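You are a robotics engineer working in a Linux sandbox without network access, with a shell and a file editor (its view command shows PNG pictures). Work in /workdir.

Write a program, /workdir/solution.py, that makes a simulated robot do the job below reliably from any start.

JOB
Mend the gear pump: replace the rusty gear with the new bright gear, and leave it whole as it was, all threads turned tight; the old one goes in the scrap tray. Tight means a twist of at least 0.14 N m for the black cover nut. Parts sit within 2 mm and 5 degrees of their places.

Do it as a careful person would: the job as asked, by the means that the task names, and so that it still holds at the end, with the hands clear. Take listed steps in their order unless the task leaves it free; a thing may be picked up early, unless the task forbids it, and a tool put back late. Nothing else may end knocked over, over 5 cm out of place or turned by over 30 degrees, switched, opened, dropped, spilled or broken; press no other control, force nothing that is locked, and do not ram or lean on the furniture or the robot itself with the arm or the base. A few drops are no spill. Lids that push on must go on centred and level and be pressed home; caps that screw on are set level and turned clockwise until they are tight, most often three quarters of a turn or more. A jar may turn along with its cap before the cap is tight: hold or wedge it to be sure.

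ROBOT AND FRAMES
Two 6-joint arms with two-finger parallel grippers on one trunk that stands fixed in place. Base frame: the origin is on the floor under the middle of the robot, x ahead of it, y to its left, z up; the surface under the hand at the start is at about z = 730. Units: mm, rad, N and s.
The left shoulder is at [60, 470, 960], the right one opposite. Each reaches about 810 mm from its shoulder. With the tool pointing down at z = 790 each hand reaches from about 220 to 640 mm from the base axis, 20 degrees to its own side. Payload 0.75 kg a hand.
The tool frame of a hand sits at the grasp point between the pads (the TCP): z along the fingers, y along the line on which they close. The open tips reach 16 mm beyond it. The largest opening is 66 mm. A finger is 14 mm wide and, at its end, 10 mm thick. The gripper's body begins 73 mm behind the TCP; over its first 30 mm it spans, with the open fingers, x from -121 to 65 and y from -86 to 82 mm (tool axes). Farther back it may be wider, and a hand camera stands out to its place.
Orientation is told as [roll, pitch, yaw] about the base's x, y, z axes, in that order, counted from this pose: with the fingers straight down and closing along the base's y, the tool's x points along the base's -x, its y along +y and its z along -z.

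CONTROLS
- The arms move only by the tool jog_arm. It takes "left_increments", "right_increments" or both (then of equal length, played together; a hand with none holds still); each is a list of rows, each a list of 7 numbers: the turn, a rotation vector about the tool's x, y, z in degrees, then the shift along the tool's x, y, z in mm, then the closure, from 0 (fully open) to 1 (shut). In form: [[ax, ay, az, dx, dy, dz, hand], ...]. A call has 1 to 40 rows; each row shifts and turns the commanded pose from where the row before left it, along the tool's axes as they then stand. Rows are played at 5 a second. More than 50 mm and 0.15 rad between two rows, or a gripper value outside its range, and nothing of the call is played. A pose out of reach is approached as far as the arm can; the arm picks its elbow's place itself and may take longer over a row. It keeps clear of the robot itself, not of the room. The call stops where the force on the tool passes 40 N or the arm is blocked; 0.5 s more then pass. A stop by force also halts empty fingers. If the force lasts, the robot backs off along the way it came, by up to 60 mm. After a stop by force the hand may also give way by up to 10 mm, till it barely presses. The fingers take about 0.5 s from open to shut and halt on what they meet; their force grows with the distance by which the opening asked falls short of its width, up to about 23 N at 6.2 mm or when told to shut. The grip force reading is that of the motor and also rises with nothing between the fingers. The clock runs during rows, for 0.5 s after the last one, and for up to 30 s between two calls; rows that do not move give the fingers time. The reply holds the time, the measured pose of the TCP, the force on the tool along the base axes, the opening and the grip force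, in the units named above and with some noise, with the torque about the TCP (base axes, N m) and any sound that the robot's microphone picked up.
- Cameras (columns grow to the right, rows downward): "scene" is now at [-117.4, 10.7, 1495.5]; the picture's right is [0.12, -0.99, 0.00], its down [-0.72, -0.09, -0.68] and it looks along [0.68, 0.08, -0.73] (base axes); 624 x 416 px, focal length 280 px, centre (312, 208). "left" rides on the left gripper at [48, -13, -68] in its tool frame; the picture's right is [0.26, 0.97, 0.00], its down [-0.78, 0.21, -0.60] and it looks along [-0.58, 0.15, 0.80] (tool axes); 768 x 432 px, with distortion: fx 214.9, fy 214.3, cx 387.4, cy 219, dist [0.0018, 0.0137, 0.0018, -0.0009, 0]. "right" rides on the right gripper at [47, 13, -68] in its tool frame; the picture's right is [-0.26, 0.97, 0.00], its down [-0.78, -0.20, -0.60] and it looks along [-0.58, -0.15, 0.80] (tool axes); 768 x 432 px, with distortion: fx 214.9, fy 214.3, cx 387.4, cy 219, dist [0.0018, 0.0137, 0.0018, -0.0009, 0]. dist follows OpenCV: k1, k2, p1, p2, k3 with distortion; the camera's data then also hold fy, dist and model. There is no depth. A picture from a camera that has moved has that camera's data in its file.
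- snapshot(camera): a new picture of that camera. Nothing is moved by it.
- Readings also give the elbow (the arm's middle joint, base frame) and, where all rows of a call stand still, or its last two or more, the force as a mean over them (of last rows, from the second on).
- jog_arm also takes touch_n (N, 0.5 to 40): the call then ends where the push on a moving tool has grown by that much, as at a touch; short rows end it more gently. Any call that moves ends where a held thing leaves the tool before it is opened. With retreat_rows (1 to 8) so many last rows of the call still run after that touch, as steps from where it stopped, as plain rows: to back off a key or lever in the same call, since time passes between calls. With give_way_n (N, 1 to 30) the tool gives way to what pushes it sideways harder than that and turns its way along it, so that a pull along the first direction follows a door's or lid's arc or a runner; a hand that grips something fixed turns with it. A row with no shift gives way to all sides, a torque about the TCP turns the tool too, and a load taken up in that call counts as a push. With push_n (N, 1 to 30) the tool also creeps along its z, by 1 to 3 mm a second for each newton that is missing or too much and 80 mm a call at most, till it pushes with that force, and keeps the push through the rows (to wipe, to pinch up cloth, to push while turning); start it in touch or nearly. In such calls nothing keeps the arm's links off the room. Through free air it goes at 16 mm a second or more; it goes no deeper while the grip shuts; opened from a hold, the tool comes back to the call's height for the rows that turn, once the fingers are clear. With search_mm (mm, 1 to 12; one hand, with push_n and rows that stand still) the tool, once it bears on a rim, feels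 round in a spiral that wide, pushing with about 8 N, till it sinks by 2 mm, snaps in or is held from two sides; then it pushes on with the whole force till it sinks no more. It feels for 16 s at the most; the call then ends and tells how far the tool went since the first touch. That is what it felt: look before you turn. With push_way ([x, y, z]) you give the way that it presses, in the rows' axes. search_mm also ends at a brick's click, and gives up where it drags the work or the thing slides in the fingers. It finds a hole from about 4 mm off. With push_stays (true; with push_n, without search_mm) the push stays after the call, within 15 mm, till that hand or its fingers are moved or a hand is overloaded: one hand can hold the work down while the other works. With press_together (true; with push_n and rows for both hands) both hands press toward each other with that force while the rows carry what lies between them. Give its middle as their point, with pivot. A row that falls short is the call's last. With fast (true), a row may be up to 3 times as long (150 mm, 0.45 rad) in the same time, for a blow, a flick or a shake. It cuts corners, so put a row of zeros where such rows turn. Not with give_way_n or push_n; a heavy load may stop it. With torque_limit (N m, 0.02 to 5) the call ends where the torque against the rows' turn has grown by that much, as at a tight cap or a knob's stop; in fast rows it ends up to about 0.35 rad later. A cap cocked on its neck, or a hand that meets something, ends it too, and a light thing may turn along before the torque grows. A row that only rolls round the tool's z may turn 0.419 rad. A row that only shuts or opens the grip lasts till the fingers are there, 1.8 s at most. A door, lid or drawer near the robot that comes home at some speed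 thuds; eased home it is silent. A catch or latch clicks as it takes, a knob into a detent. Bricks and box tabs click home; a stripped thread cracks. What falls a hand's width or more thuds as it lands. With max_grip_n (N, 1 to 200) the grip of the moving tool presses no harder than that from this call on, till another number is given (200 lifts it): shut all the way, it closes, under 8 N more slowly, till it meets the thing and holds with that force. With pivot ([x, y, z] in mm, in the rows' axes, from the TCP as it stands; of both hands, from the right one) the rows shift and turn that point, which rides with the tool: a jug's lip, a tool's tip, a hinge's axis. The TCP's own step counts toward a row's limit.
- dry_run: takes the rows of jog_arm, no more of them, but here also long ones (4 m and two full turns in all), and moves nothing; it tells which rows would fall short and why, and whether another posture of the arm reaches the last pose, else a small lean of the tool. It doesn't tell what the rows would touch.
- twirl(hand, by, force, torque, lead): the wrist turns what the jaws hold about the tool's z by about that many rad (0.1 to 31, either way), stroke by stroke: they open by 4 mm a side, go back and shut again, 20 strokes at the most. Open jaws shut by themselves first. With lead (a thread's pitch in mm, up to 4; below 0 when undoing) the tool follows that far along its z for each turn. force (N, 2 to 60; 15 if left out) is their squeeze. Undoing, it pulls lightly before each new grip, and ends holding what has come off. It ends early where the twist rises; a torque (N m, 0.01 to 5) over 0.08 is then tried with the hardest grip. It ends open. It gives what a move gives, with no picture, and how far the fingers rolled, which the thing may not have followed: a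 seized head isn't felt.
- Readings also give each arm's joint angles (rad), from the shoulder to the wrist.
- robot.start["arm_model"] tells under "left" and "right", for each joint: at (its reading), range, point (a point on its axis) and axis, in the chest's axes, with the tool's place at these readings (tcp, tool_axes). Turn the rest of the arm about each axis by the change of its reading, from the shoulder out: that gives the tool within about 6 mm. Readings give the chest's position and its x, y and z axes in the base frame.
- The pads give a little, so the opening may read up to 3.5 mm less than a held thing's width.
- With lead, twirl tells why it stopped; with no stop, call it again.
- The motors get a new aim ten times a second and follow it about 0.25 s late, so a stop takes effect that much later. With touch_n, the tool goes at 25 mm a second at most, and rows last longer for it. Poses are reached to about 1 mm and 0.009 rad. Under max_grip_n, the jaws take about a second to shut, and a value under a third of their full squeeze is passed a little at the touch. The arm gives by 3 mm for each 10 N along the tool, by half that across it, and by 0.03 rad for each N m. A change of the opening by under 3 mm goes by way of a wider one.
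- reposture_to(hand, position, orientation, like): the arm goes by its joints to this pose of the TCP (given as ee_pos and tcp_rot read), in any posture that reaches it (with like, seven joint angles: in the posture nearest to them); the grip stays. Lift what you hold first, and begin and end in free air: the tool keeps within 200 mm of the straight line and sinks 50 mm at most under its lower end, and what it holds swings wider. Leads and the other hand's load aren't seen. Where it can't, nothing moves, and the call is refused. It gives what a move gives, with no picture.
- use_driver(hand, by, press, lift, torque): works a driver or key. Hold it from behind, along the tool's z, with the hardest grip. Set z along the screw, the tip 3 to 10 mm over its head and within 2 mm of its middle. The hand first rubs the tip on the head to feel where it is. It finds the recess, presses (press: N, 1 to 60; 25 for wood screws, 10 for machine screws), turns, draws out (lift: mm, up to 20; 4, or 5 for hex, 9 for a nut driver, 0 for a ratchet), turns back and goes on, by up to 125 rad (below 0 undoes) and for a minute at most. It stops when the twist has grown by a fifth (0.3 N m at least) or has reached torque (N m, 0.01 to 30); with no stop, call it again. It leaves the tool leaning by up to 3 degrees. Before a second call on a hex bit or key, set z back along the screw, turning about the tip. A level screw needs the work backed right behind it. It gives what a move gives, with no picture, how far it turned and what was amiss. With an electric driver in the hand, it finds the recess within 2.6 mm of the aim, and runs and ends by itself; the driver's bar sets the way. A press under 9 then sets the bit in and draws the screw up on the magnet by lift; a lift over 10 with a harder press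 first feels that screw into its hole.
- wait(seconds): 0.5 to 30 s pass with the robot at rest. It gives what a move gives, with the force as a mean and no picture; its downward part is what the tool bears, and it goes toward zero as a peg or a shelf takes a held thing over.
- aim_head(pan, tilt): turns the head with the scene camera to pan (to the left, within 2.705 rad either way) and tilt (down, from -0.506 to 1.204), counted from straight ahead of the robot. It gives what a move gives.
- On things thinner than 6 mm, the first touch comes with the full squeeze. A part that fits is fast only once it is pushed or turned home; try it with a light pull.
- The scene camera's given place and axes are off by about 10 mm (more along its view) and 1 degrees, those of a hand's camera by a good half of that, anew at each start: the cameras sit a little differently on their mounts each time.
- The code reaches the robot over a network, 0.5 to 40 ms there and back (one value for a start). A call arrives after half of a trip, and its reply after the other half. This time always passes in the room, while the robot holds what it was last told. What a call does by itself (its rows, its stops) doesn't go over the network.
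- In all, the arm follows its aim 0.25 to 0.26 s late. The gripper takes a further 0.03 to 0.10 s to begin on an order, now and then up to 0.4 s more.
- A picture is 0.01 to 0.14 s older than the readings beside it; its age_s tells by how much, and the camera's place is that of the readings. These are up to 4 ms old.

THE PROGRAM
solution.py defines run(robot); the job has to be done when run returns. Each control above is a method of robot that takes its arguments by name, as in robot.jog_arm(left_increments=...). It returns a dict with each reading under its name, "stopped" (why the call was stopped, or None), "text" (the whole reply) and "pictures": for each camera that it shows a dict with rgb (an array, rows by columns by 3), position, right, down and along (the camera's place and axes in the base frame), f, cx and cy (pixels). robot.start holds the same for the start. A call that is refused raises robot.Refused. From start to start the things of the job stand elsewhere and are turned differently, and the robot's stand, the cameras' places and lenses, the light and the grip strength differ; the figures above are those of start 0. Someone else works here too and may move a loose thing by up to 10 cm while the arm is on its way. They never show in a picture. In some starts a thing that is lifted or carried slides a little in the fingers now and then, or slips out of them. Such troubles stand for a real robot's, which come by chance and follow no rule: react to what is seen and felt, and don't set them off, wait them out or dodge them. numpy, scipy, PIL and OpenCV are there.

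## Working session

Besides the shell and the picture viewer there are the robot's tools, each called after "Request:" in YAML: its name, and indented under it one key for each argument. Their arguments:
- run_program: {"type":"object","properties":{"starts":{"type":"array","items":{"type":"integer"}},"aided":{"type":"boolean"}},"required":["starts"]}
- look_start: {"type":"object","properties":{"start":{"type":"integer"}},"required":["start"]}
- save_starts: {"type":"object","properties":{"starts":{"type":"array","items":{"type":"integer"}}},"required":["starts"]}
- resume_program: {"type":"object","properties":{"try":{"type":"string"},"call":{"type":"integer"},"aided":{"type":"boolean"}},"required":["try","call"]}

Start 0 reads:
time: 0.0
left_ee_pos: [344.6, 238.2, 1100.8]
left_tcp_rot: [0.006, 0.005, 0.0]
left_ft_force: [-0.7, -0.3, -0.2]
left_wrist_torque: [-0.02, 0.03, 0.02]
left_grip_width: 65.7
left_grasp_force: 0.1
left_joint angles: [0.684, 0.04, 0.0, 1.388, -0.002, 1.724, 0.684]
left_elbow: [115.0, 424.2, 1258.1]
right_ee_pos: [281.8, -69.5, 1058.4]
right_tcp_rot: [-0.01, 0.005, -0.001]
right_ft_force: [-0.8, -0.6, -0.2]
right_wrist_torque: [0.0, -0.02, 0.02]
right_grip_width: 66.0
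right_grasp_force: 0.0
right_joint angles: [1.066, 0.37, 0.0, 1.066, 0.0, 1.717, 1.065]
right_elbow: [138.9, -326.4, 1217.3]
chest position: [0.3, -0.1, 959.9]
chest axes: [[1.0, 0.0, 0.0], [0.0, 1.0, 0.0], [0.0, 0.0, 1.0]]
head pan, tilt: [0.12, 0.817]
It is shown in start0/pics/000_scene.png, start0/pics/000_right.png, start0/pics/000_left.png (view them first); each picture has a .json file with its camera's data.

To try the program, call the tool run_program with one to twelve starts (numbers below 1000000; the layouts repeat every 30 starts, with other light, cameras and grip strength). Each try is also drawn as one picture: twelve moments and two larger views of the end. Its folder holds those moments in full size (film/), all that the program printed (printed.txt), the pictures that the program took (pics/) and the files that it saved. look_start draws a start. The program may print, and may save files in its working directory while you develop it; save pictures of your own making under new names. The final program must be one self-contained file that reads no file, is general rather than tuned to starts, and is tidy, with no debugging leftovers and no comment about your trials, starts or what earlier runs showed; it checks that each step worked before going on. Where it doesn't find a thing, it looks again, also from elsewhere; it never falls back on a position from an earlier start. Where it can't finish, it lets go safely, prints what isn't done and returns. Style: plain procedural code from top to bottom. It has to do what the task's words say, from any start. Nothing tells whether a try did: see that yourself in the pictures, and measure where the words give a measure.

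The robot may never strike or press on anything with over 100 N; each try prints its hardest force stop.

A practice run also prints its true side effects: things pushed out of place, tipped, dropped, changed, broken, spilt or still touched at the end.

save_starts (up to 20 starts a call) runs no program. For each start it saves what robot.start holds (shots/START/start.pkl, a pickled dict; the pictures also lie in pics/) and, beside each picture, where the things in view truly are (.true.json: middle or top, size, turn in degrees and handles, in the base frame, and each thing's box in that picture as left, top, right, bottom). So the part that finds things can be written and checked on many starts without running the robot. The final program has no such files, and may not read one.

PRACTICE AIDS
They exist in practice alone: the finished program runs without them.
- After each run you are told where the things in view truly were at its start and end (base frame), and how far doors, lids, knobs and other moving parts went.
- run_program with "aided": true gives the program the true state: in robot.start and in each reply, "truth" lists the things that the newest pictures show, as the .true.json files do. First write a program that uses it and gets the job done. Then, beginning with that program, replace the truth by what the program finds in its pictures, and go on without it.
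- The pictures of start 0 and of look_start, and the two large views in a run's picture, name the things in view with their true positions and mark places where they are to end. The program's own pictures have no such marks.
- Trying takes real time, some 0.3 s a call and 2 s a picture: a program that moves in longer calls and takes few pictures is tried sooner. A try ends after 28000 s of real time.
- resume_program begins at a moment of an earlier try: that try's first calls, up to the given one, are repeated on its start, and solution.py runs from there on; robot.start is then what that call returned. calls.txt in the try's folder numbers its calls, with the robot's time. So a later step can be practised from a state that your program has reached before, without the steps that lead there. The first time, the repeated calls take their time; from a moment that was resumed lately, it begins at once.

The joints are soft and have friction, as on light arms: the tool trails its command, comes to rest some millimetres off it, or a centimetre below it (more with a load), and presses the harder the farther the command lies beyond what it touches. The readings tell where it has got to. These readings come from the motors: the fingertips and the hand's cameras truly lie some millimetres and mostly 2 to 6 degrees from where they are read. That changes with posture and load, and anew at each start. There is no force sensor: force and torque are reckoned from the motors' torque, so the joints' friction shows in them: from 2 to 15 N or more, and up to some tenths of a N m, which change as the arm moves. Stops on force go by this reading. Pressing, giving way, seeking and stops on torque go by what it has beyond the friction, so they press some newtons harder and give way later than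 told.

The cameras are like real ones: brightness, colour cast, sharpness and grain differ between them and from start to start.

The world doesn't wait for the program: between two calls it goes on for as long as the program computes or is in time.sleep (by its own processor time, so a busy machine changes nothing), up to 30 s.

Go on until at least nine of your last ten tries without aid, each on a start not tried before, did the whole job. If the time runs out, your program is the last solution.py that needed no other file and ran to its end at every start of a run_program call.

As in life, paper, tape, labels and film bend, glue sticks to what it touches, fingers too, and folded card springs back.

```bash
cd /workdir; ls -laR . | head -50; cat start0/pics/*.json; nproc; free -g; python3 -c "import cv2, scipy, numpy; print(cv2.__version__, scipy.__version__, numpy.__version__)"; pip list 2>/dev/null
```

```text
.:
total 16
drwxr-xr-x  4 agent agent 4096 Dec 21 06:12 .
drwxr-xr-x 22 root  root  4096 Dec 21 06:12 ..
drwxr-xr-x  2 agent agent 4096 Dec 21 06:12 pics
drwxr-xr-x  3 agent agent 4096 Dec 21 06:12 start0

./pics:
total 8
drwxr-xr-x 2 agent agent 4096 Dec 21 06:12 .
drwxr-xr-x 4 agent agent 4096 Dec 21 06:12 ..

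./start0:
total 12
drwxr-xr-x 3 agent agent 4096 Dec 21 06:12 .
drwxr-xr-x 4 agent agent 4096 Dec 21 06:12 ..
drwxr-xr-x 2 agent agent 4096 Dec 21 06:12 pics

./start0/pics:
total 1180
drwxr-xr-x 2 agent agent   4096 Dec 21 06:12 .
drwxr-xr-x 3 agent agent   4096 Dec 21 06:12 ..
-rw-r--r-- 1 agent agent    273 Jan  1  1970 000_left.json
-rw-r--r-- 1 agent agent 437817 Jan  1  1970 000_left.png
-rw-r--r-- 1 agent agent    276 Jan  1  1970 000_right.json
-rw-r--r-- 1 agent agent 394290 Jan  1  1970 000_right.png
-rw-r--r-- 1 agent agent    193 Jan  1  1970 000_scene.json
-rw-r--r-- 1 agent agent 350515 Jan  1  1970 000_scene.png
{"position": [297.0, 226.5, 1168.5], "right": [-0.2547, 0.967, 0.0081], "down": [0.7786, 0.2001, 0.5948], "along": [0.5735, 0.1578, -0.8039], "f": 214.9, "cx": 387.4, "cy": 219.0, "fy": 214.3, "dist": [0.0018, 0.0137, 0.0018, -0.0009, 0], "model": "radial", "age_s": 0.032}{"position": [234.3, -55.5, 1126.8], "right": [0.2557, 0.9667, -0.0104], "down": [0.7784, -0.1995, 0.5953], "along": [0.5733, -0.1603, -0.8034], "f": 214.9, "cx": 387.4, "cy": 219.0, "fy": 214.3, "dist": [0.0018, 0.0137, 0.0018, -0.0009, 0], "model": "radial", "age_s": 0.025}{"position": [-117.4, 10.7, 1495.5], "right": [0.1194, -0.9928, 0.0], "down": [-0.7234, -0.087, -0.6849], "along": [0.68, 0.0818, -0.7286], "f": 279.6, "cx": 312.0, "cy": 208.0, "age_s": 0.028}2
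               total        used        free      shared  buff/cache   available
Mem:               3           0           3           0           0           3
Swap:              0           0           0
4.12.0 1.16.1 2.3.5
```

View /workdir/start0/pics/000_scene.png

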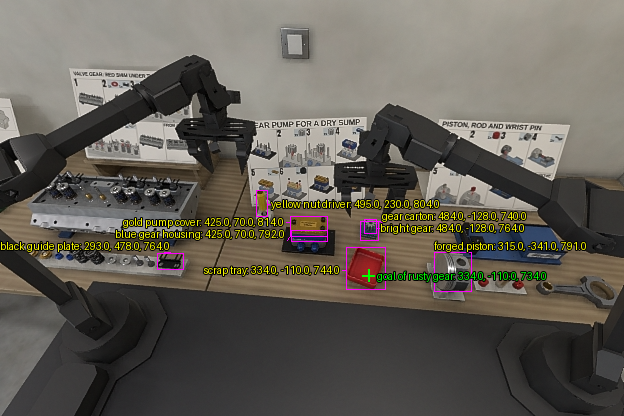

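View /workdir/start0/pics/000_right.png

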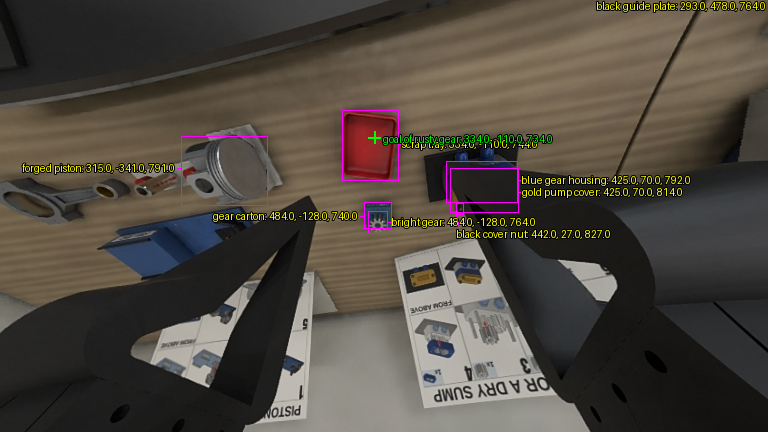

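View /workdir/start0/pics/000_left.png

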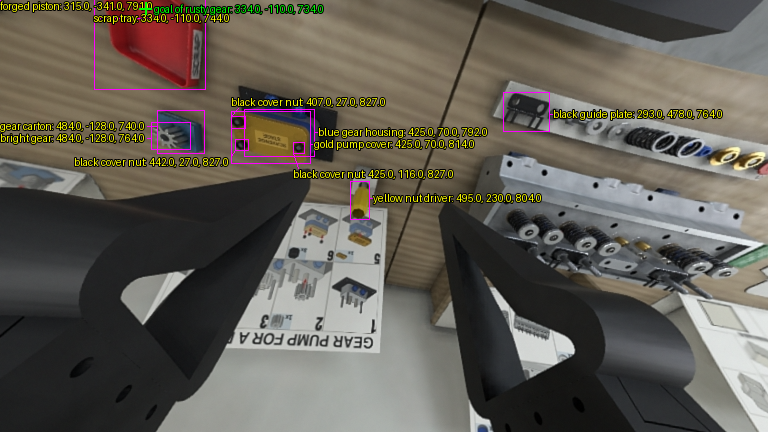

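Request:
save_starts:
  starts: [0,1,2,3,4,5,6,7,8,9,10,11,12,13,14,15,16,17,18,19]

```text
shots/0: start.pkl, pics/000_scene.true.json, pics/000_right.true.json, pics/000_left.true.json
shots/1: start.pkl, pics/000_scene.true.json, pics/000_right.true.json, pics/000_left.true.json
shots/2: start.pkl, pics/000_scene.true.json, pics/000_right.true.json, pics/000_left.true.json
shots/3: start.pkl, pics/000_scene.true.json, pics/000_right.true.json, pics/000_left.true.json
shots/4: start.pkl, pics/000_scene.true.json, pics/000_right.true.json, pics/000_left.true.json
shots/5: start.pkl, pics/000_scene.true.json, pics/000_right.true.json, pics/000_left.true.json
shots/6: start.pkl, pics/000_scene.true.json, pics/000_right.true.json, pics/000_left.true.json
shots/7: start.pkl, pics/000_scene.true.json, pics/000_right.true.json, pics/000_left.true.json
shots/8: start.pkl, pics/000_scene.true.json, pics/000_right.true.json, pics/000_left.true.json
shots/9: start.pkl, pics/000_scene.true.json, pics/000_right.true.json, pics/000_left.true.json
shots/10: start.pkl, pics/000_scene.true.json, pics/000_right.true.json, pics/000_left.true.json
shots/11: start.pkl, pics/000_scene.true.json, pics/000_right.true.json, pics/000_left.true.json
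shots/12: start.pkl, pics/000_scene.true.json, pics/000_right.true.json, pics/000_left.true.json
shots/13: start.pkl, pics/000_scene.true.json, pics/000_right.true.json, pics/000_left.true.json
shots/14: start.pkl, pics/000_scene.true.json, pics/000_right.true.json, pics/000_left.true.json
shots/15: start.pkl, pics/000_scene.true.json, pics/000_right.true.json, pics/000_left.true.json
shots/16: start.pkl, pics/000_scene.true.json, pics/000_right.true.json, pics/000_left.true.json
shots/17: start.pkl, pics/000_scene.true.json, pics/000_right.true.json, pics/000_left.true.json
shots/18: start.pkl, pics/000_scene.true.json, pics/000_right.true.json, pics/000_left.true.json
shots/19: start.pkl, pics/000_scene.true.json, pics/000_right.true.json, pics/000_left.true.json
```

Request:
look_start:
  start: 1

```text
time: 0.0
left_ee_pos: [317.2, 158.5, 1069.9]
left_tcp_rot: [0.009, 0.008, 0.001]
left_ft_force: [-0.4, 0.3, -0.3]
left_wrist_torque: [0.0, -0.01, -0.01]
left_grip_width: 66.2
left_grasp_force: 0.0
left_joint angles: [0.881, 0.161, 0.0, 1.335, 0.002, 1.658, 0.88]
left_elbow: [125.2, 385.5, 1246.6]
right_ee_pos: [347.4, -69.0, 1026.3]
right_tcp_rot: [-0.012, 0.008, 0.004]
right_ft_force: [-0.6, -0.4, 0.0]
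right_wrist_torque: [0.04, -0.02, -0.02]
right_grip_width: 65.8
right_grasp_force: 0.1
right_joint angles: [0.949, 0.504, 0.0, 0.96, 0.0, 1.691, 0.946]
right_elbow: [173.6, -312.0, 1192.0]
chest position: [0.4, 0.5, 959.9]
chest axes: [[1.0, 0.0004, 0.0], [-0.0004, 1.0, 0.0], [0.0, 0.0, 1.0]]
head pan, tilt: [0.11, 1.014]
pictures: runs/002_start1/pics/000_scene.png, runs/002_start1/pics/000_right.png, runs/002_start1/pics/000_left.png
```

```bash
cd /workdir; ls -R shots/0 runs; cat shots/0/pics/000_scene.true.json; echo; cat shots/0/pics/000_left.true.json; echo; python3 -c "
import pickle
d=pickle.load(open('shots/0/start.pkl','rb'))
for k,v in d.items():
    if k=='pictures':
        for c,p in v.items(): print(c,{a:(b if a!='rgb' else b.shape) for a,b in p.items()})
    else: print(k,repr(v))
"
```

```text
runs:
002_start1

runs/002_start1:
pics

runs/002_start1/pics:
000_left.json
000_left.png
000_right.json
000_right.png
000_scene.json
000_scene.png

shots/0:
pics
start.pkl

shots/0/pics:
000_left.json
000_left.png
000_left.true.json
000_right.json
000_right.png
000_right.true.json
000_scene.json
000_scene.png
000_scene.true.json
{"time_s": 0.0, "things": [{"name": "bright gear", "centre": [484.0, -128.0, 764.0], "size": [38.0, 37.0, 28.0], "yaw": -99.0, "tilt": 0, "foot_top_z": [750.0, 778.0], "box": [364, 219, 376, 233]}, {"name": "blue gear housing", "centre": [425.0, 70.0, 792.0], "size": [111.0, 58.0, 28.0], "yaw": -90.0, "tilt": 0, "foot_top_z": [778.0, 806.0], "box": [291, 230, 327, 241]}, {"name": "gold pump cover", "centre": [425.0, 70.0, 814.0], "size": [111.0, 58.0, 15.0], "yaw": -90.0, "tilt": 0, "foot_top_z": [806.0, 821.0], "box": [290, 216, 327, 236]}, {"name": "black cover nut", "centre": [425.0, 116.0, 827.0], "size": [13.0, 15.0, 11.0], "yaw":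 -90.0, "tilt": 0, "foot_top_z": [821.0, 832.0]}, {"name": "black cover nut", "centre": [407.0, 27.0, 827.0], "size": [13.0, 15.0, 11.0], "yaw": -90.0, "tilt": 0, "foot_top_z": [821.0, 832.0]}, {"name": "black cover nut", "centre": [442.0, 27.0, 827.0], "size": [13.0, 15.0, 11.0], "yaw": -90.0, "tilt": 0, "foot_top_z": [821.0, 832.0]}, {"name": "scrap tray", "top": [334.0, -110.0, 734.0], "size": [104.0, 84.0], "yaw": 162.0}, {"name": "yellow nut driver", "centre": [495.0, 230.0, 804.0], "size": [29.0, 29.0, 148.0], "yaw": -90.0, "tilt": 0, "foot_top_z": [730.0, 878.0], "box": [256, 190, 267, 216]}, {"name": "scrap tray", "centre": [334.0, -110.0, 744.0], "size": [110.0, 90.0, 28.0], "yaw": 162.0, "tilt": 0, "foot_top_z": [730.0, 758.0], "box": [346, 247, 385, 289]}, {"name": "forged piston", "centre": [315.0, -341.0, 791.0], "size": [59.0, 102.0, 102.0], "yaw": -90.0, "tilt": 0, "foot_top_z": [740.0, 842.0], "box": [434, 252, 471, 291]}, {"name": "gear carton", "centre": [484.0, -128.0, 740.0], "size": [55.0, 55.0, 20.0], "yaw": -99.0, "tilt": 0, "foot_top_z": [730.0, 750.0], "box": [360, 221, 378, 240]}, {"name": "black guide plate", "centre": [293.0, 478.0, 764.0], "size": [70.0, 44.0, 12.0], "yaw": -90.0, "tilt": 0, "foot_top_z": [758.0, 770.0], "box": [157, 253, 183, 269]}]}
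{"time_s": 0.0, "things": [{"name": "bright gear", "centre": [484.0, -128.0, 764.0], "size": [38.0, 37.0, 28.0], "yaw": -99.0, "tilt": 0, "foot_top_z": [750.0, 778.0], "box": [151, 122, 190, 149]}, {"name": "blue gear housing", "centre": [425.0, 70.0, 792.0], "size": [111.0, 58.0, 28.0], "yaw": -90.0, "tilt": 0, "foot_top_z": [778.0, 806.0], "box": [244, 109, 314, 156]}, {"name": "gold pump cover", "centre": [425.0, 70.0, 814.0], "size": [111.0, 58.0, 15.0], "yaw": -90.0, "tilt": 0, "foot_top_z": [806.0, 821.0], "box": [231, 111, 310, 163]}, {"name": "black cover nut", "centre": [425.0, 116.0, 827.0], "size": [13.0, 15.0, 11.0], "yaw": -90.0, "tilt": 0, "foot_top_z": [821.0, 832.0], "box": [293, 142, 304, 153]}, {"name": "black cover nut", "centre": [407.0, 27.0, 827.0], "size": [13.0, 15.0, 11.0], "yaw": -90.0, "tilt": 0, "foot_top_z": [821.0, 832.0], "box": [231, 116, 245, 128]}, {"name": "black cover nut", "centre": [442.0, 27.0, 827.0], "size": [13.0, 15.0, 11.0], "yaw": -90.0, "tilt": 0, "foot_top_z": [821.0, 832.0], "box": [235, 139, 248, 150]}, {"name": "scrap tray", "top": [334.0, -110.0, 734.0], "size": [104.0, 84.0], "yaw": 162.0}, {"name": "yellow nut driver", "centre": [495.0, 230.0, 804.0], "size": [29.0, 29.0, 148.0], "yaw": -90.0, "tilt": 0, "foot_top_z": [730.0, 878.0], "box": [350, 181, 369, 219]}, {"name": "scrap tray", "centre": [334.0, -110.0, 744.0], "size": [110.0, 90.0, 28.0], "yaw": 162.0, "tilt": 0, "foot_top_z": [730.0, 758.0], "box": [94, -52, 205, 89]}, {"name": "forged piston", "centre": [315.0, -341.0, 791.0], "size": [59.0, 102.0, 102.0], "yaw": -90.0, "tilt": 0, "foot_top_z": [740.0, 842.0], "box": [-222, -123, -69, -21]}, {"name": "gear carton", "centre": [484.0, -128.0, 740.0], "size": [55.0, 55.0, 20.0], "yaw": -99.0, "tilt": 0, "foot_top_z":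 [730.0, 750.0], "box": [157, 110, 204, 153]}, {"name": "black guide plate", "centre": [293.0, 478.0, 764.0], "size": [70.0, 44.0, 12.0], "yaw": -90.0, "tilt": 0, "foot_top_z": [758.0, 770.0], "box": [503, 92, 549, 131]}]}
stopped None
text 'time: 0.0\nleft_ee_pos: [344.6, 238.2, 1100.8]\nleft_tcp_rot: [0.006, 0.005, 0.0]\nleft_ft_force: [-0.7, -0.3, -0.2]\nleft_wrist_torque: [-0.02, 0.03, 0.02]\nleft_grip_width: 65.7\nleft_grasp_force: 0.1\nleft_joint angles: [0.684, 0.04, 0.0, 1.388, -0.002, 1.724, 0.684]\nleft_elbow: [115.0, 424.2, 1258.1]\nright_ee_pos: [281.8, -69.5, 1058.4]\nright_tcp_rot: [-0.01, 0.005, -0.001]\nright_ft_force: [-0.8, -0.6, -0.2]\nright_wrist_torque: [0.0, -0.02, 0.02]\nright_grip_width: 66.0\nright_grasp_force: 0.0\nright_joint angles: [1.066, 0.37, 0.0, 1.066, 0.0, 1.717, 1.065]\nright_elbow: [138.9, -326.4, 1217.3]\nchest position: [0.3, -0.1, 959.9]\nchest axes: [[1.0, 0.0, 0.0], [0.0, 1.0, 0.0], [0.0, 0.0, 1.0]]\nhead pan, tilt: [0.12, 0.817]'
time 0.0
left_ee_pos [344.6, 238.2, 1100.8]
left_tcp_rot [0.006, 0.005, 0.0]
left_ft_force [-0.7, -0.3, -0.2]
left_wrist_torque [-0.02, 0.03, 0.02]
left_grip_width 65.7
left_grasp_force 0.1
left_joint angles [0.684, 0.04, 0.0, 1.388, -0.002, 1.724, 0.684]
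left_elbow [115.0, 424.2, 1258.1]
right_ee_pos [281.8, -69.5, 1058.4]
right_tcp_rot [-0.01, 0.005, -0.001]
right_ft_force [-0.8, -0.6, -0.2]
right_wrist_torque [0.0, -0.02, 0.02]
right_grip_width 66.0
right_grasp_force 0.0
right_joint angles [1.066, 0.37, 0.0, 1.066, 0.0, 1.717, 1.065]
right_elbow [138.9, -326.4, 1217.3]
chest position [0.3, -0.1, 959.9]
chest axes [[1.0, 0.0, 0.0], [0.0, 1.0, 0.0], [0.0, 0.0, 1.0]]
head pan, tilt [0.12, 0.817]
scene {'position': array([-117.4,   10.7, 1495.5]), 'right': array([ 0.1194, -0.9928,  0.    ]), 'down': array([-0.7234, -0.087 , -0.6849]), 'along': array([ 0.68  ,  0.0818, -0.7286]), 'f': 279.6, 'cx': 312.0, 'cy': 208.0, 'age_s': 0.028, 'rgb': (416, 624, 3)}
right {'position': array([ 234.3,  -55.5, 1126.8]), 'right': array([ 0.2557,  0.9667, -0.0104]), 'down': array([ 0.7784, -0.1995,  0.5953]), 'along': array([ 0.5733, -0.1603, -0.8034]), 'f': 214.9, 'cx': 387.4, 'cy': 219.0, 'fy': 214.3, 'dist': array([ 0.0018,  0.0137,  0.0018, -0.0009,  0.    ]), 'model': 'radial', 'age_s': 0.025, 'rgb': (432, 768, 3)}
left {'position': array([ 297. ,  226.5, 1168.5]), 'right': array([-0.2547,  0.967 ,  0.0081]), 'down': array([0.7786, 0.2001, 0.5948]), 'along': array([ 0.5735,  0.1578, -0.8039]), 'f': 214.9, 'cx': 387.4, 'cy': 219.0, 'fy': 214.3, 'dist': array([ 0.0018,  0.0137,  0.0018, -0.0009,  0.    ]), 'model': 'radial', 'age_s': 0.032, 'rgb': (432, 768, 3)}
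```

Request:
save_starts:
  starts: [20,21,22,23,24,25,26,27,28,29]

```text
shots/20: start.pkl, pics/000_scene.true.json, pics/000_right.true.json, pics/000_left.true.json
shots/21: start.pkl, pics/000_scene.true.json, pics/000_right.true.json, pics/000_left.true.json
shots/22: start.pkl, pics/000_scene.true.json, pics/000_right.true.json, pics/000_left.true.json
shots/23: start.pkl, pics/000_scene.true.json, pics/000_right.true.json, pics/000_left.true.json
shots/24: start.pkl, pics/000_scene.true.json, pics/000_right.true.json, pics/000_left.true.json
shots/25: start.pkl, pics/000_scene.true.json, pics/000_right.true.json, pics/000_left.true.json
shots/26: start.pkl, pics/000_scene.true.json, pics/000_right.true.json, pics/000_left.true.json
shots/27: start.pkl, pics/000_scene.true.json, pics/000_right.true.json, pics/000_left.true.json
shots/28: start.pkl, pics/000_scene.true.json, pics/000_right.true.json, pics/000_left.true.json
shots/29: start.pkl, pics/000_scene.true.json, pics/000_right.true.json, pics/000_left.true.json
```

```bash
cd /workdir; python3 -c "
import pickle, json
d=pickle.load(open('shots/0/start.pkl','rb'))
print(d.keys())
for s in range(30):
    T={}
    for c in ['scene','left','right']:
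        for t in json.load(open(f'shots/{s}/pics/000_{c}.true.json'))['things']:
            if 'centre' in t: T[(t['name'],tuple(t['centre']))]=t
    print('---',s)
    for k,t in sorted(T.items()):
        print('   ',t['name'],t['centre'],t['size'],t['yaw'],t['tilt'])
" > /tmp/all.txt; head -80 /tmp/all.txt; cut -d'[' -f1 /tmp/all.txt | sort | uniq -c | grep -v -- ---
python3 -c "
from PIL import Image
W=Image.new('RGB',(624*3,416*4))
for s in range(12):
    W.paste(Image.open(f'shots/{s}/pics/000_scene.png'),(624*(s%3),416*(s//3)))
W.save('/tmp/m.png')"
```

```text
dict_keys(['stopped', 'text', 'time', 'left_ee_pos', 'left_tcp_rot', 'left_ft_force', 'left_wrist_torque', 'left_grip_width', 'left_grasp_force', 'left_joint angles', 'left_elbow', 'right_ee_pos', 'right_tcp_rot', 'right_ft_force', 'right_wrist_torque', 'right_grip_width', 'right_grasp_force', 'right_joint angles', 'right_elbow', 'chest position', 'chest axes', 'head pan, tilt', 'pictures'])
--- 0
    black cover nut [407.0, 27.0, 827.0] [13.0, 15.0, 11.0] -90.0 0
    black cover nut [425.0, 116.0, 827.0] [13.0, 15.0, 11.0] -90.0 0
    black cover nut [442.0, 27.0, 827.0] [13.0, 15.0, 11.0] -90.0 0
    black guide plate [293.0, 478.0, 764.0] [70.0, 44.0, 12.0] -90.0 0
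    blue gear housing [425.0, 70.0, 792.0] [111.0, 58.0, 28.0] -90.0 0
    bright gear [484.0, -128.0, 764.0] [38.0, 37.0, 28.0] -99.0 0
    forged piston [315.0, -341.0, 791.0] [59.0, 102.0, 102.0] -90.0 0
    gear carton [484.0, -128.0, 740.0] [55.0, 55.0, 20.0] -99.0 0
    gold pump cover [425.0, 70.0, 814.0] [111.0, 58.0, 15.0] -90.0 0
    scrap tray [334.0, -110.0, 744.0] [110.0, 90.0, 28.0] 162.0 0
    yellow nut driver [495.0, 230.0, 804.0] [29.0, 29.0, 148.0] -90.0 0
--- 1
    black cover nut [407.0, 27.0, 827.0] [13.0, 15.0, 11.0] -90.0 0
    black cover nut [425.0, 116.0, 827.0] [13.0, 15.0, 11.0] -90.0 0
    black cover nut [442.0, 27.0, 827.0] [13.0, 15.0, 11.0] -90.0 0
    black guide plate [293.0, 478.0, 764.0] [70.0, 44.0, 12.0] -90.0 0
    blue gear housing [425.0, 71.0, 792.0] [111.0, 58.0, 28.0] -90.0 0
    bright gear [407.0, -144.0, 764.0] [38.0, 37.0, 28.0] -78.0 0
    forged piston [315.0, -341.0, 791.0] [59.0, 102.0, 102.0] -90.0 0
    gear carton [407.0, -144.0, 740.0] [55.0, 55.0, 20.0] -78.0 0
    gear pump leaflet [695.0, 55.0, 863.0] [420.0, 193.0, 265.0] -83.0 0
    gold pump cover [425.0, 71.0, 814.0] [111.0, 58.0, 15.0] -90.0 0
    scrap tray [328.0, 8.0, 744.0] [110.0, 90.0, 28.0] 90.0 0
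    yellow nut driver [495.0, 230.0, 804.0] [29.0, 29.0, 148.0] -90.0 0
--- 2
    black cover nut [407.0, 27.0, 827.0] [13.0, 15.0, 11.0] -90.0 0
    black cover nut [425.0, 116.0, 827.0] [13.0, 15.0, 11.0] -90.0 0
    black cover nut [442.0, 27.0, 827.0] [13.0, 15.0, 11.0] -90.0 0
    black guide plate [293.0, 478.0, 764.0] [70.0, 44.0, 12.0] -90.0 0
    blue gear housing [425.0, 70.0, 792.0] [111.0, 58.0, 28.0] -90.0 0
    bright gear [444.0, -81.0, 764.0] [38.0, 37.0, 28.0] -92.0 0
    forged piston [315.0, -341.0, 791.0] [59.0, 102.0, 102.0] -90.0 0
    gear carton [444.0, -81.0, 740.0] [55.0, 55.0, 20.0] -92.0 0
    gear pump leaflet [660.0, -3.0, 863.0] [420.0, 193.0, 265.0] -87.0 0
    gold pump cover [425.0, 70.0, 814.0] [111.0, 58.0, 15.0] -90.0 0
    red pin button [315.0, -447.0, 747.0] [23.0, 23.0, 18.0] 90.0 0
    rocker stud [285.0, 538.0, 761.0] [20.0, 17.0, 59.0] 90.0 0
    rocker stud [285.0, 574.0, 761.0] [20.0, 17.0, 59.0] 90.0 0
    scrap tray [309.0, -153.0, 744.0] [110.0, 90.0, 28.0] -101.0 0
    yellow nut driver [495.0, 230.0, 804.0] [29.0, 29.0, 148.0] -90.0 0
--- 3
    black cover nut [457.0, 127.0, 827.0] [13.0, 15.0, 11.0] -90.0 0
    black cover nut [475.0, 216.0, 827.0] [13.0, 15.0, 11.0] -90.0 0
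    black guide plate [343.0, 578.0, 764.0] [70.0, 44.0, 12.0] -90.0 0
    blue gear housing [475.0, 170.0, 792.0] [111.0, 58.0, 28.0] -90.0 0
    bright gear [553.0, 39.0, 764.0] [38.0, 37.0, 28.0] -68.0 0
    forged piston [365.0, -241.0, 791.0] [59.0, 102.0, 102.0] -90.0 0
    gear carton [553.0, 39.0, 740.0] [55.0, 55.0, 20.0] -68.0 0
    gear pump leaflet [730.0, 173.0, 863.0] [420.0, 193.0, 265.0] -92.0 0
    gold pump cover [475.0, 170.0, 814.0] [111.0, 58.0, 15.0] -90.0 0
    red pin button [365.0, -347.0, 747.0] [23.0, 23.0, 18.0] 90.0 0
    scrap tray [410.0, -31.0, 744.0] [110.0, 90.0, 28.0] 121.0 0
    steel wrist pin [365.0, -395.0, 769.0] [23.0, 23.0, 63.0] 90.0 0
    yellow nut driver [545.0, 330.0, 804.0] [29.0, 29.0, 148.0] -90.0 0
--- 4
    black cover nut [457.0, 77.0, 827.0] [13.0, 15.0, 11.0] -90.0 0
    black cover nut [475.0, 166.0, 827.0] [13.0, 15.0, 11.0] -90.0 0
    black guide plate [343.0, 528.0, 764.0] [70.0, 44.0, 12.0] -90.0 0
    blue gear housing [475.0, 120.0, 792.0] [111.0, 58.0, 28.0] -90.0 0
    bright gear [417.0, -73.0, 764.0] [38.0, 37.0, 28.0] -78.0 0
    forged piston [365.0, -291.0, 791.0] [59.0, 102.0, 102.0] -90.0 0
    gear carton [417.0, -73.0, 740.0] [55.0, 55.0, 20.0] -78.0 0
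    gold pump cover [475.0, 120.0, 814.0] [111.0, 58.0, 15.0] -90.0 0
    red pin button [365.0, -397.0, 747.0] [23.0, 23.0, 18.0] 90.0 0
    scrap tray [575.0, -168.0, 744.0] [110.0, 90.0, 28.0] -12.0 0
    steel wrist pin [365.0, -445.0, 769.0] [23.0, 23.0, 63.0] 90.0 0
    yellow nut driver [545.0, 280.0, 804.0] [29.0, 29.0, 148.0] -90.0 0
--- 5
    black cover nut [407.0, 27.0, 827.0] [13.0, 15.0, 11.0] -90.0 0
    black cover nut [425.0, 116.0, 827.0] [13.0, 15.0, 11.0] -90.0 0
    black guide plate [293.0, 478.0, 764.0] [70.0, 44.0, 12.0] -90.0 0
    blue gear housing [425.0, 71.0, 792.0] [111.0, 58.0, 28.0] -90.0 0
    bright gear [441.0, -162.0, 764.0] [38.0, 37.0, 28.0] -68.0 0
    forged piston [315.0, -341.0, 791.0] [59.0, 102.0, 102.0] -90.0 0
    gear carton [441.0, -162.0, 740.0] [55.0, 55.0, 20.0] -68.0 0
    gear pump leaflet [678.0, -27.0, 863.0] [420.0, 193.0, 265.0] -84.0 0
    gold pump cover [425.0, 71.0, 814.0] [111.0, 58.0, 15.0] -90.0 0
    red pin button [315.0, -447.0, 747.0] [23.0, 23.0, 18.0] 90.0 0
     79     black cover nut 
     26     black guide plate 
     30     blue gear housing 
     30     bright gear 
     30     forged piston 
     30     gear carton 
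     25     gear pump leaflet 
     30     gold pump cover 
     18     red pin button 
     24     rocker stud 
     30     scrap tray 
      1     silver spring retainer 
     11     steel wrist pin 
     30     yellow nut driver 
      1 dict_keys(
```

View /tmp/m.png

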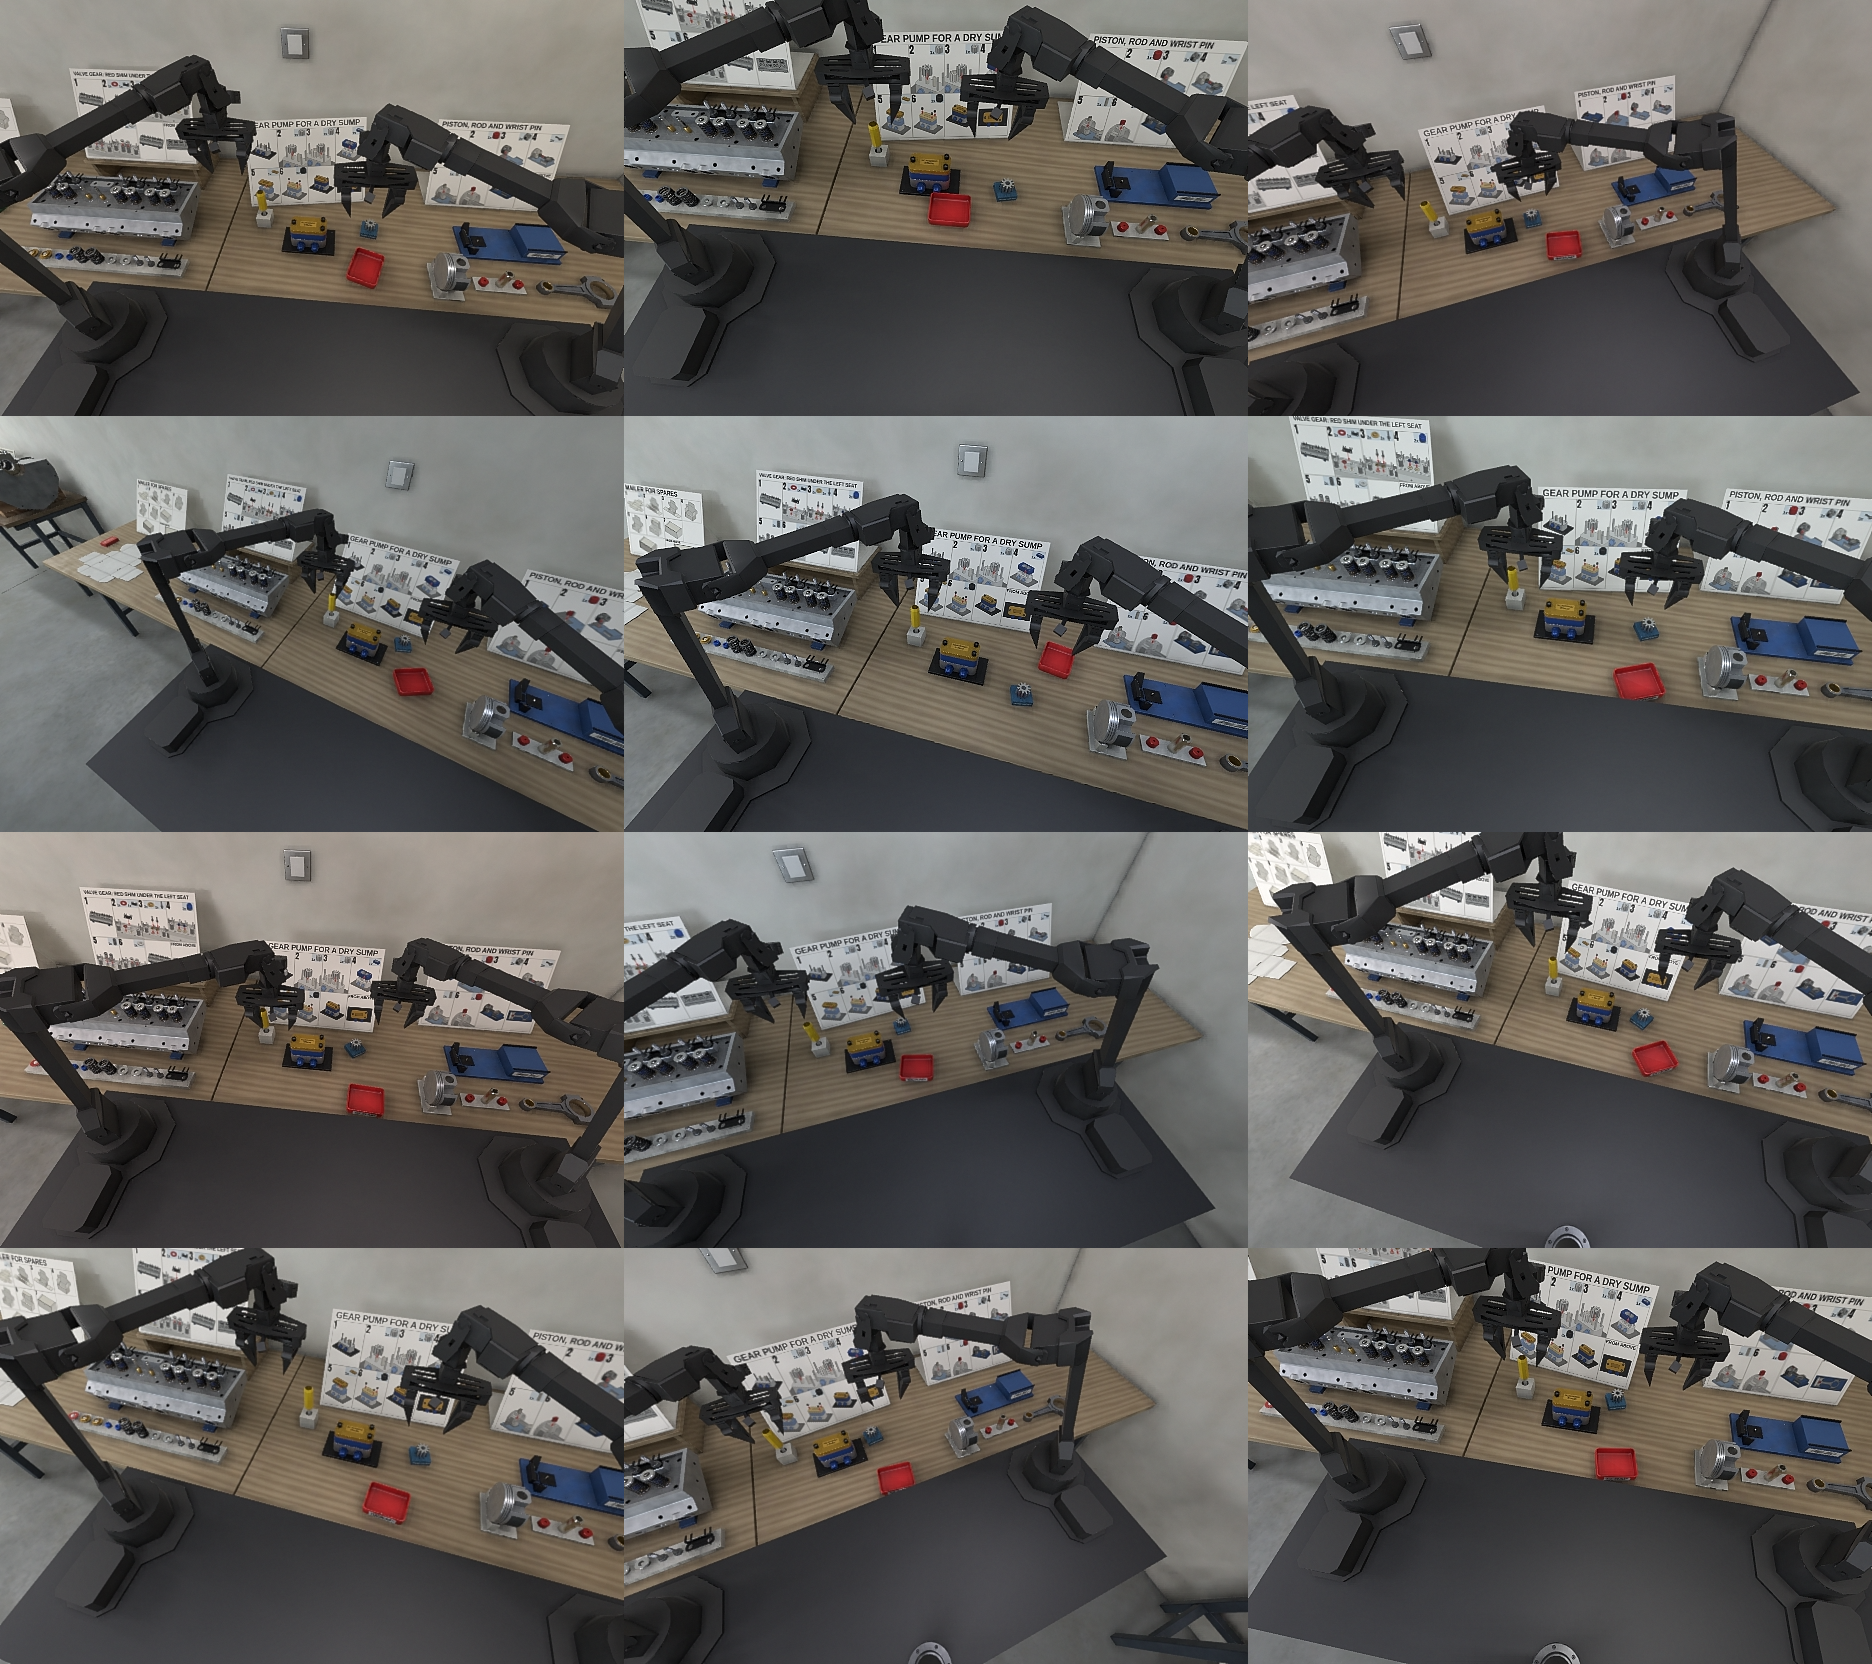

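```bash
cd /workdir; python3 -c "
import pickle, json
for s in range(30):
    T={}
    for c in ['scene','left','right']:
        for t in json.load(open(f'shots/{s}/pics/000_{c}.true.json'))['things']:
            if 'centre' in t: T[t['name']]=t
    d=pickle.load(open(f'shots/{s}/start.pkl','rb'))
    o=[]
    for n in ['gold pump cover','yellow nut driver','bright gear','scrap tray','gear pump leaflet','forged piston']:
        if n in T: o.append('%s %d,%d y%d'%(n.split()[-1],T[n]['centre'][0],T[n]['centre'][1],T[n]['yaw']))
    print(s,' | '.join(o), d['left_ee_pos'], d['right_ee_pos'], d['head pan, tilt'])
"
python3 -c "
import pickle
for s in range(0,30,4):
    d=pickle.load(open(f'shots/{s}/start.pkl','rb'))
    for c,p in d['pictures'].items(): print(s,c,p['f'],p.get('fy'),p['cx'],p['cy'],p.get('dist'),p['rgb'].shape)
"
```

```text
0 cover 425,70 y-90 | driver 495,230 y-90 | gear 484,-128 y-99 | tray 334,-110 y162 | piston 315,-341 y-90 [344.6, 238.2, 1100.8] [281.8, -69.5, 1058.4] [0.12, 0.817]
1 cover 425,71 y-90 | driver 495,230 y-90 | gear 407,-144 y-78 | tray 328,8 y90 | leaflet 695,55 y-83 | piston 315,-341 y-90 [317.2, 158.5, 1069.9] [347.4, -69.0, 1026.3] [0.11, 1.014]
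2 cover 425,70 y-90 | driver 495,230 y-90 | gear 444,-81 y-92 | tray 309,-153 y-101 | leaflet 660,-3 y-87 | piston 315,-341 y-90 [376.9, 249.7, 1039.6] [342.8, -84.2, 983.7] [-0.297, 0.894]
3 cover 475,170 y-90 | driver 545,330 y-90 | gear 553,39 y-68 | tray 410,-31 y121 | leaflet 730,173 y-92 | piston 365,-241 y-90 [379.6, 282.8, 1035.5] [350.5, -48.8, 1019.9] [0.494, 0.819]
4 cover 475,120 y-90 | driver 545,280 y-90 | gear 417,-73 y-78 | tray 575,-168 y-12 | piston 365,-291 y-90 [360.3, 212.9, 1061.3] [343.1, -88.3, 1042.3] [0.276, 0.768]
5 cover 425,71 y-90 | driver 495,230 y-90 | gear 441,-162 y-68 | tray 266,-136 y-71 | leaflet 678,-27 y-84 | piston 315,-341 y-90 [322.7, 144.2, 1019.3] [335.3, -113.6, 983.6] [0.155, 0.932]
6 cover 425,71 y-90 | driver 495,230 y-90 | gear 475,-93 y-56 | tray 273,-126 y-94 | leaflet 666,48 y-91 | piston 315,-341 y-90 [321.2, 145.5, 1007.0] [387.3, -156.1, 984.7] [0.112, 0.876]
7 cover 425,70 y-90 | driver 495,230 y-90 | gear 521,-64 y-84 | tray 326,-78 y-105 | leaflet 707,32 y-85 | piston 315,-341 y-90 [366.0, 201.8, 1047.2] [273.6, -93.1, 1072.0] [-0.264, 0.922]
8 cover 425,70 y-90 | driver 495,230 y-90 | gear 441,-87 y-119 | tray 302,-140 y-57 | leaflet 659,35 y-95 | piston 315,-341 y-90 [306.1, 178.5, 1103.3] [337.7, -104.9, 1036.2] [0.274, 1.04]
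9 cover 475,70 y-90 | driver 545,230 y-90 | gear 500,-129 y-77 | tray 312,-56 y-96 | piston 365,-341 y-90 [382.4, 267.3, 1070.5] [345.7, -73.3, 1028.4] [0.298, 0.915]
10 cover 425,71 y-90 | driver 495,230 y-90 | gear 462,-58 y-83 | tray 265,-79 y-98 | leaflet 675,51 y-87 | piston 315,-341 y-90 [377.7, 176.7, 984.3] [334.2, -115.0, 1028.5] [-0.424, 1.009]
11 cover 425,70 y-90 | driver 495,230 y-90 | gear 506,-58 y-72 | tray 277,-77 y-80 | leaflet 693,99 y-99 | piston 315,-341 y-90 [310.5, 171.6, 1056.4] [329.4, -130.5, 1027.6] [0.169, 1.065]
12 cover 475,120 y-90 | driver 545,280 y-90 | gear 504,-35 y-112 | tray 384,-86 y-89 | leaflet 722,-2 y-107 | piston 365,-291 y-90 [336.6, 249.5, 1112.7] [342.6, -91.4, 983.7] [-0.206, 0.733]
13 cover 425,71 y-90 | driver 495,230 y-90 | gear 490,-140 y-122 | tray 291,-27 y-98 | leaflet 678,61 y-88 | piston 315,-341 y-90 [349.0, 232.2, 1084.0] [334.9, -115.1, 983.7] [0.239, 0.956]
14 cover 425,121 y-90 | driver 495,280 y-90 | gear 418,-117 y-56 | tray 326,7 y111 | leaflet 643,159 y-88 | piston 315,-291 y-90 [373.6, 297.1, 1064.3] [284.4, -61.0, 1068.2] [-0.307, 1.108]
15 cover 425,121 y-90 | driver 495,280 y-90 | gear 490,-50 y-100 | tray 352,-34 y174 | leaflet 706,99 y-96 | piston 315,-291 y-90 [387.1, 323.4, 1015.3] [346.9, -69.5, 1024.8] [-0.195, 1.068]
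16 cover 425,71 y-90 | driver 495,230 y-90 | gear 533,-61 y-67 | tray 307,-74 y-67 | piston 315,-341 y-90 [388.6, 255.6, 1055.2] [285.0, -52.9, 1046.3] [-0.321, 1.063]
17 cover 425,121 y-90 | driver 495,280 y-90 | gear 434,-61 y-70 | tray 292,13 y-88 | leaflet 672,24 y-99 | piston 315,-291 y-90 [424.5, 370.3, 1046.5] [352.5, -28.8, 983.5] [-0.101, 1.103]
18 cover 425,70 y-90 | driver 495,230 y-90 | gear 443,-150 y-62 | tray 324,-104 y-97 | leaflet 657,-19 y-82 | piston 315,-341 y-90 [432.7, 279.2, 1028.4] [346.9, -69.5, 984.8] [-0.143, 0.885]
19 cover 425,70 y-90 | driver 495,230 y-90 | gear 483,-134 y-101 | tray 355,-181 y-115 | leaflet 641,-47 y-94 | piston 315,-341 y-90 [267.9, 113.3, 1083.0] [277.8, -83.9, 1062.8] [-0.199, 0.813]
20 cover 425,70 y-90 | driver 495,230 y-90 | gear 439,-98 y-117 | tray 310,-70 y-128 | leaflet 666,36 y-94 | piston 315,-341 y-90 [322.0, 148.9, 1048.4] [343.9, -83.3, 1009.5] [0.222, 0.812]
21 cover 425,71 y-90 | driver 495,230 y-90 | gear 465,-138 y-75 | tray 333,-137 y-54 | leaflet 718,9 y-87 | piston 315,-341 y-90 [344.2, 238.0, 1026.0] [331.6, -122.9, 985.9] [-0.321, 1.161]
22 cover 425,70 y-90 | driver 495,230 y-90 | gear 444,-166 y-76 | tray 281,-35 y-67 | leaflet 676,16 y-78 | piston 315,-341 y-90 [355.8, 220.1, 1062.5] [343.6, -82.5, 983.3] [0.288, 1.056]
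23 cover 425,70 y-90 | driver 495,230 y-90 | gear 426,-109 y-97 | tray 317,-141 y-66 | leaflet 710,86 y-87 | piston 315,-341 y-90 [309.8, 171.6, 1068.1] [338.8, -104.5, 984.6] [-0.272, 0.915]
24 cover 425,71 y-90 | driver 495,230 y-90 | gear 431,-120 y-114 | tray 310,-114 y-76 | leaflet 644,29 y-95 | piston 315,-341 y-90 [315.3, 160.7, 1061.7] [333.2, -115.9, 984.1] [-0.272, 0.833]
25 cover 475,120 y-90 | driver 545,280 y-90 | gear 473,-19 y-96 | tray 298,54 y-98 | leaflet 725,148 y-79 | piston 365,-291 y-90 [403.7, 285.8, 1014.0] [284.9, -53.5, 1057.8] [-0.073, 1.105]
26 cover 425,71 y-90 | driver 495,230 y-90 | gear 452,-100 y-124 | tray 309,-163 y-60 | leaflet 657,11 y-83 | piston 315,-341 y-90 [347.0, 234.2, 1031.8] [344.5, -77.3, 1014.5] [-0.04, 0.923]
27 cover 425,70 y-90 | driver 495,230 y-90 | gear 485,-79 y-87 | tray 330,-89 y-23 | leaflet 631,-18 y-88 | piston 315,-341 y-90 [345.2, 236.6, 1032.5] [340.6, -96.5, 984.5] [-0.131, 0.906]
28 cover 425,71 y-90 | driver 495,230 y-90 | gear 455,-113 y-71 | tray 302,-125 y-90 | piston 315,-341 y-90 [316.3, 161.4, 1101.5] [273.8, -95.7, 1055.9] [-0.394, 0.92]
29 cover 425,120 y-90 | driver 495,280 y-90 | gear 434,-95 y-75 | tray 273,-38 y-90 | leaflet 675,59 y-74 | piston 315,-291 y-90 [287.7, 205.4, 1113.3] [345.4, -71.3, 983.3] [0.04, 0.813]
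0 scene 279.6 None 312.0 208.0 None (416, 624, 3)
0 right 214.9 214.3 387.4 219.0 [ 0.0018  0.0137  0.0018 -0.0009  0.    ] (432, 768, 3)
0 left 214.9 214.3 387.4 219.0 [ 0.0018  0.0137  0.0018 -0.0009  0.    ] (432, 768, 3)
4 scene 305.7 None 312.0 208.0 None (416, 624, 3)
4 right 214.9 214.3 387.4 219.0 [ 0.0018  0.0137  0.0018 -0.0009  0.    ] (432, 768, 3)
4 left 214.9 214.3 387.4 219.0 [ 0.0018  0.0137  0.0018 -0.0009  0.    ] (432, 768, 3)
8 scene 270.4 None 312.0 208.0 None (416, 624, 3)
8 right 214.9 214.3 387.4 219.0 [ 0.0018  0.0137  0.0018 -0.0009  0.    ] (432, 768, 3)
8 left 214.9 214.3 387.4 219.0 [ 0.0018  0.0137  0.0018 -0.0009  0.    ] (432, 768, 3)
12 scene 252.9 None 312.0 208.0 None (416, 624, 3)
12 right 214.9 214.3 387.4 219.0 [ 0.0018  0.0137  0.0018 -0.0009  0.    ] (432, 768, 3)
12 left 214.9 214.3 387.4 219.0 [ 0.0018  0.0137  0.0018 -0.0009  0.    ] (432, 768, 3)
16 scene 313.6 None 312.0 208.0 None (416, 624, 3)
16 right 214.9 214.3 387.4 219.0 [ 0.0018  0.0137  0.0018 -0.0009  0.    ] (432, 768, 3)
16 left 214.9 214.3 387.4 219.0 [ 0.0018  0.0137  0.0018 -0.0009  0.    ] (432, 768, 3)
20 scene 233.9 None 312.0 208.0 None (416, 624, 3)
20 right 214.9 214.3 387.4 219.0 [ 0.0018  0.0137  0.0018 -0.0009  0.    ] (432, 768, 3)
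20 left 214.9 214.3 387.4 219.0 [ 0.0018  0.0137  0.0018 -0.0009  0.    ] (432, 768, 3)
24 scene 299.3 None 312.0 208.0 None (416, 624, 3)
24 right 214.9 214.3 387.4 219.0 [ 0.0018  0.0137  0.0018 -0.0009  0.    ] (432, 768, 3)
24 left 214.9 214.3 387.4 219.0 [ 0.0018  0.0137  0.0018 -0.0009  0.    ] (432, 768, 3)
28 scene 267.2 None 312.0 208.0 None (416, 624, 3)
28 right 214.9 214.3 387.4 219.0 [ 0.0018  0.0137  0.0018 -0.0009  0.    ] (432, 768, 3)
28 left 214.9 214.3 387.4 219.0 [ 0.0018  0.0137  0.0018 -0.0009  0.    ] (432, 768, 3)
```

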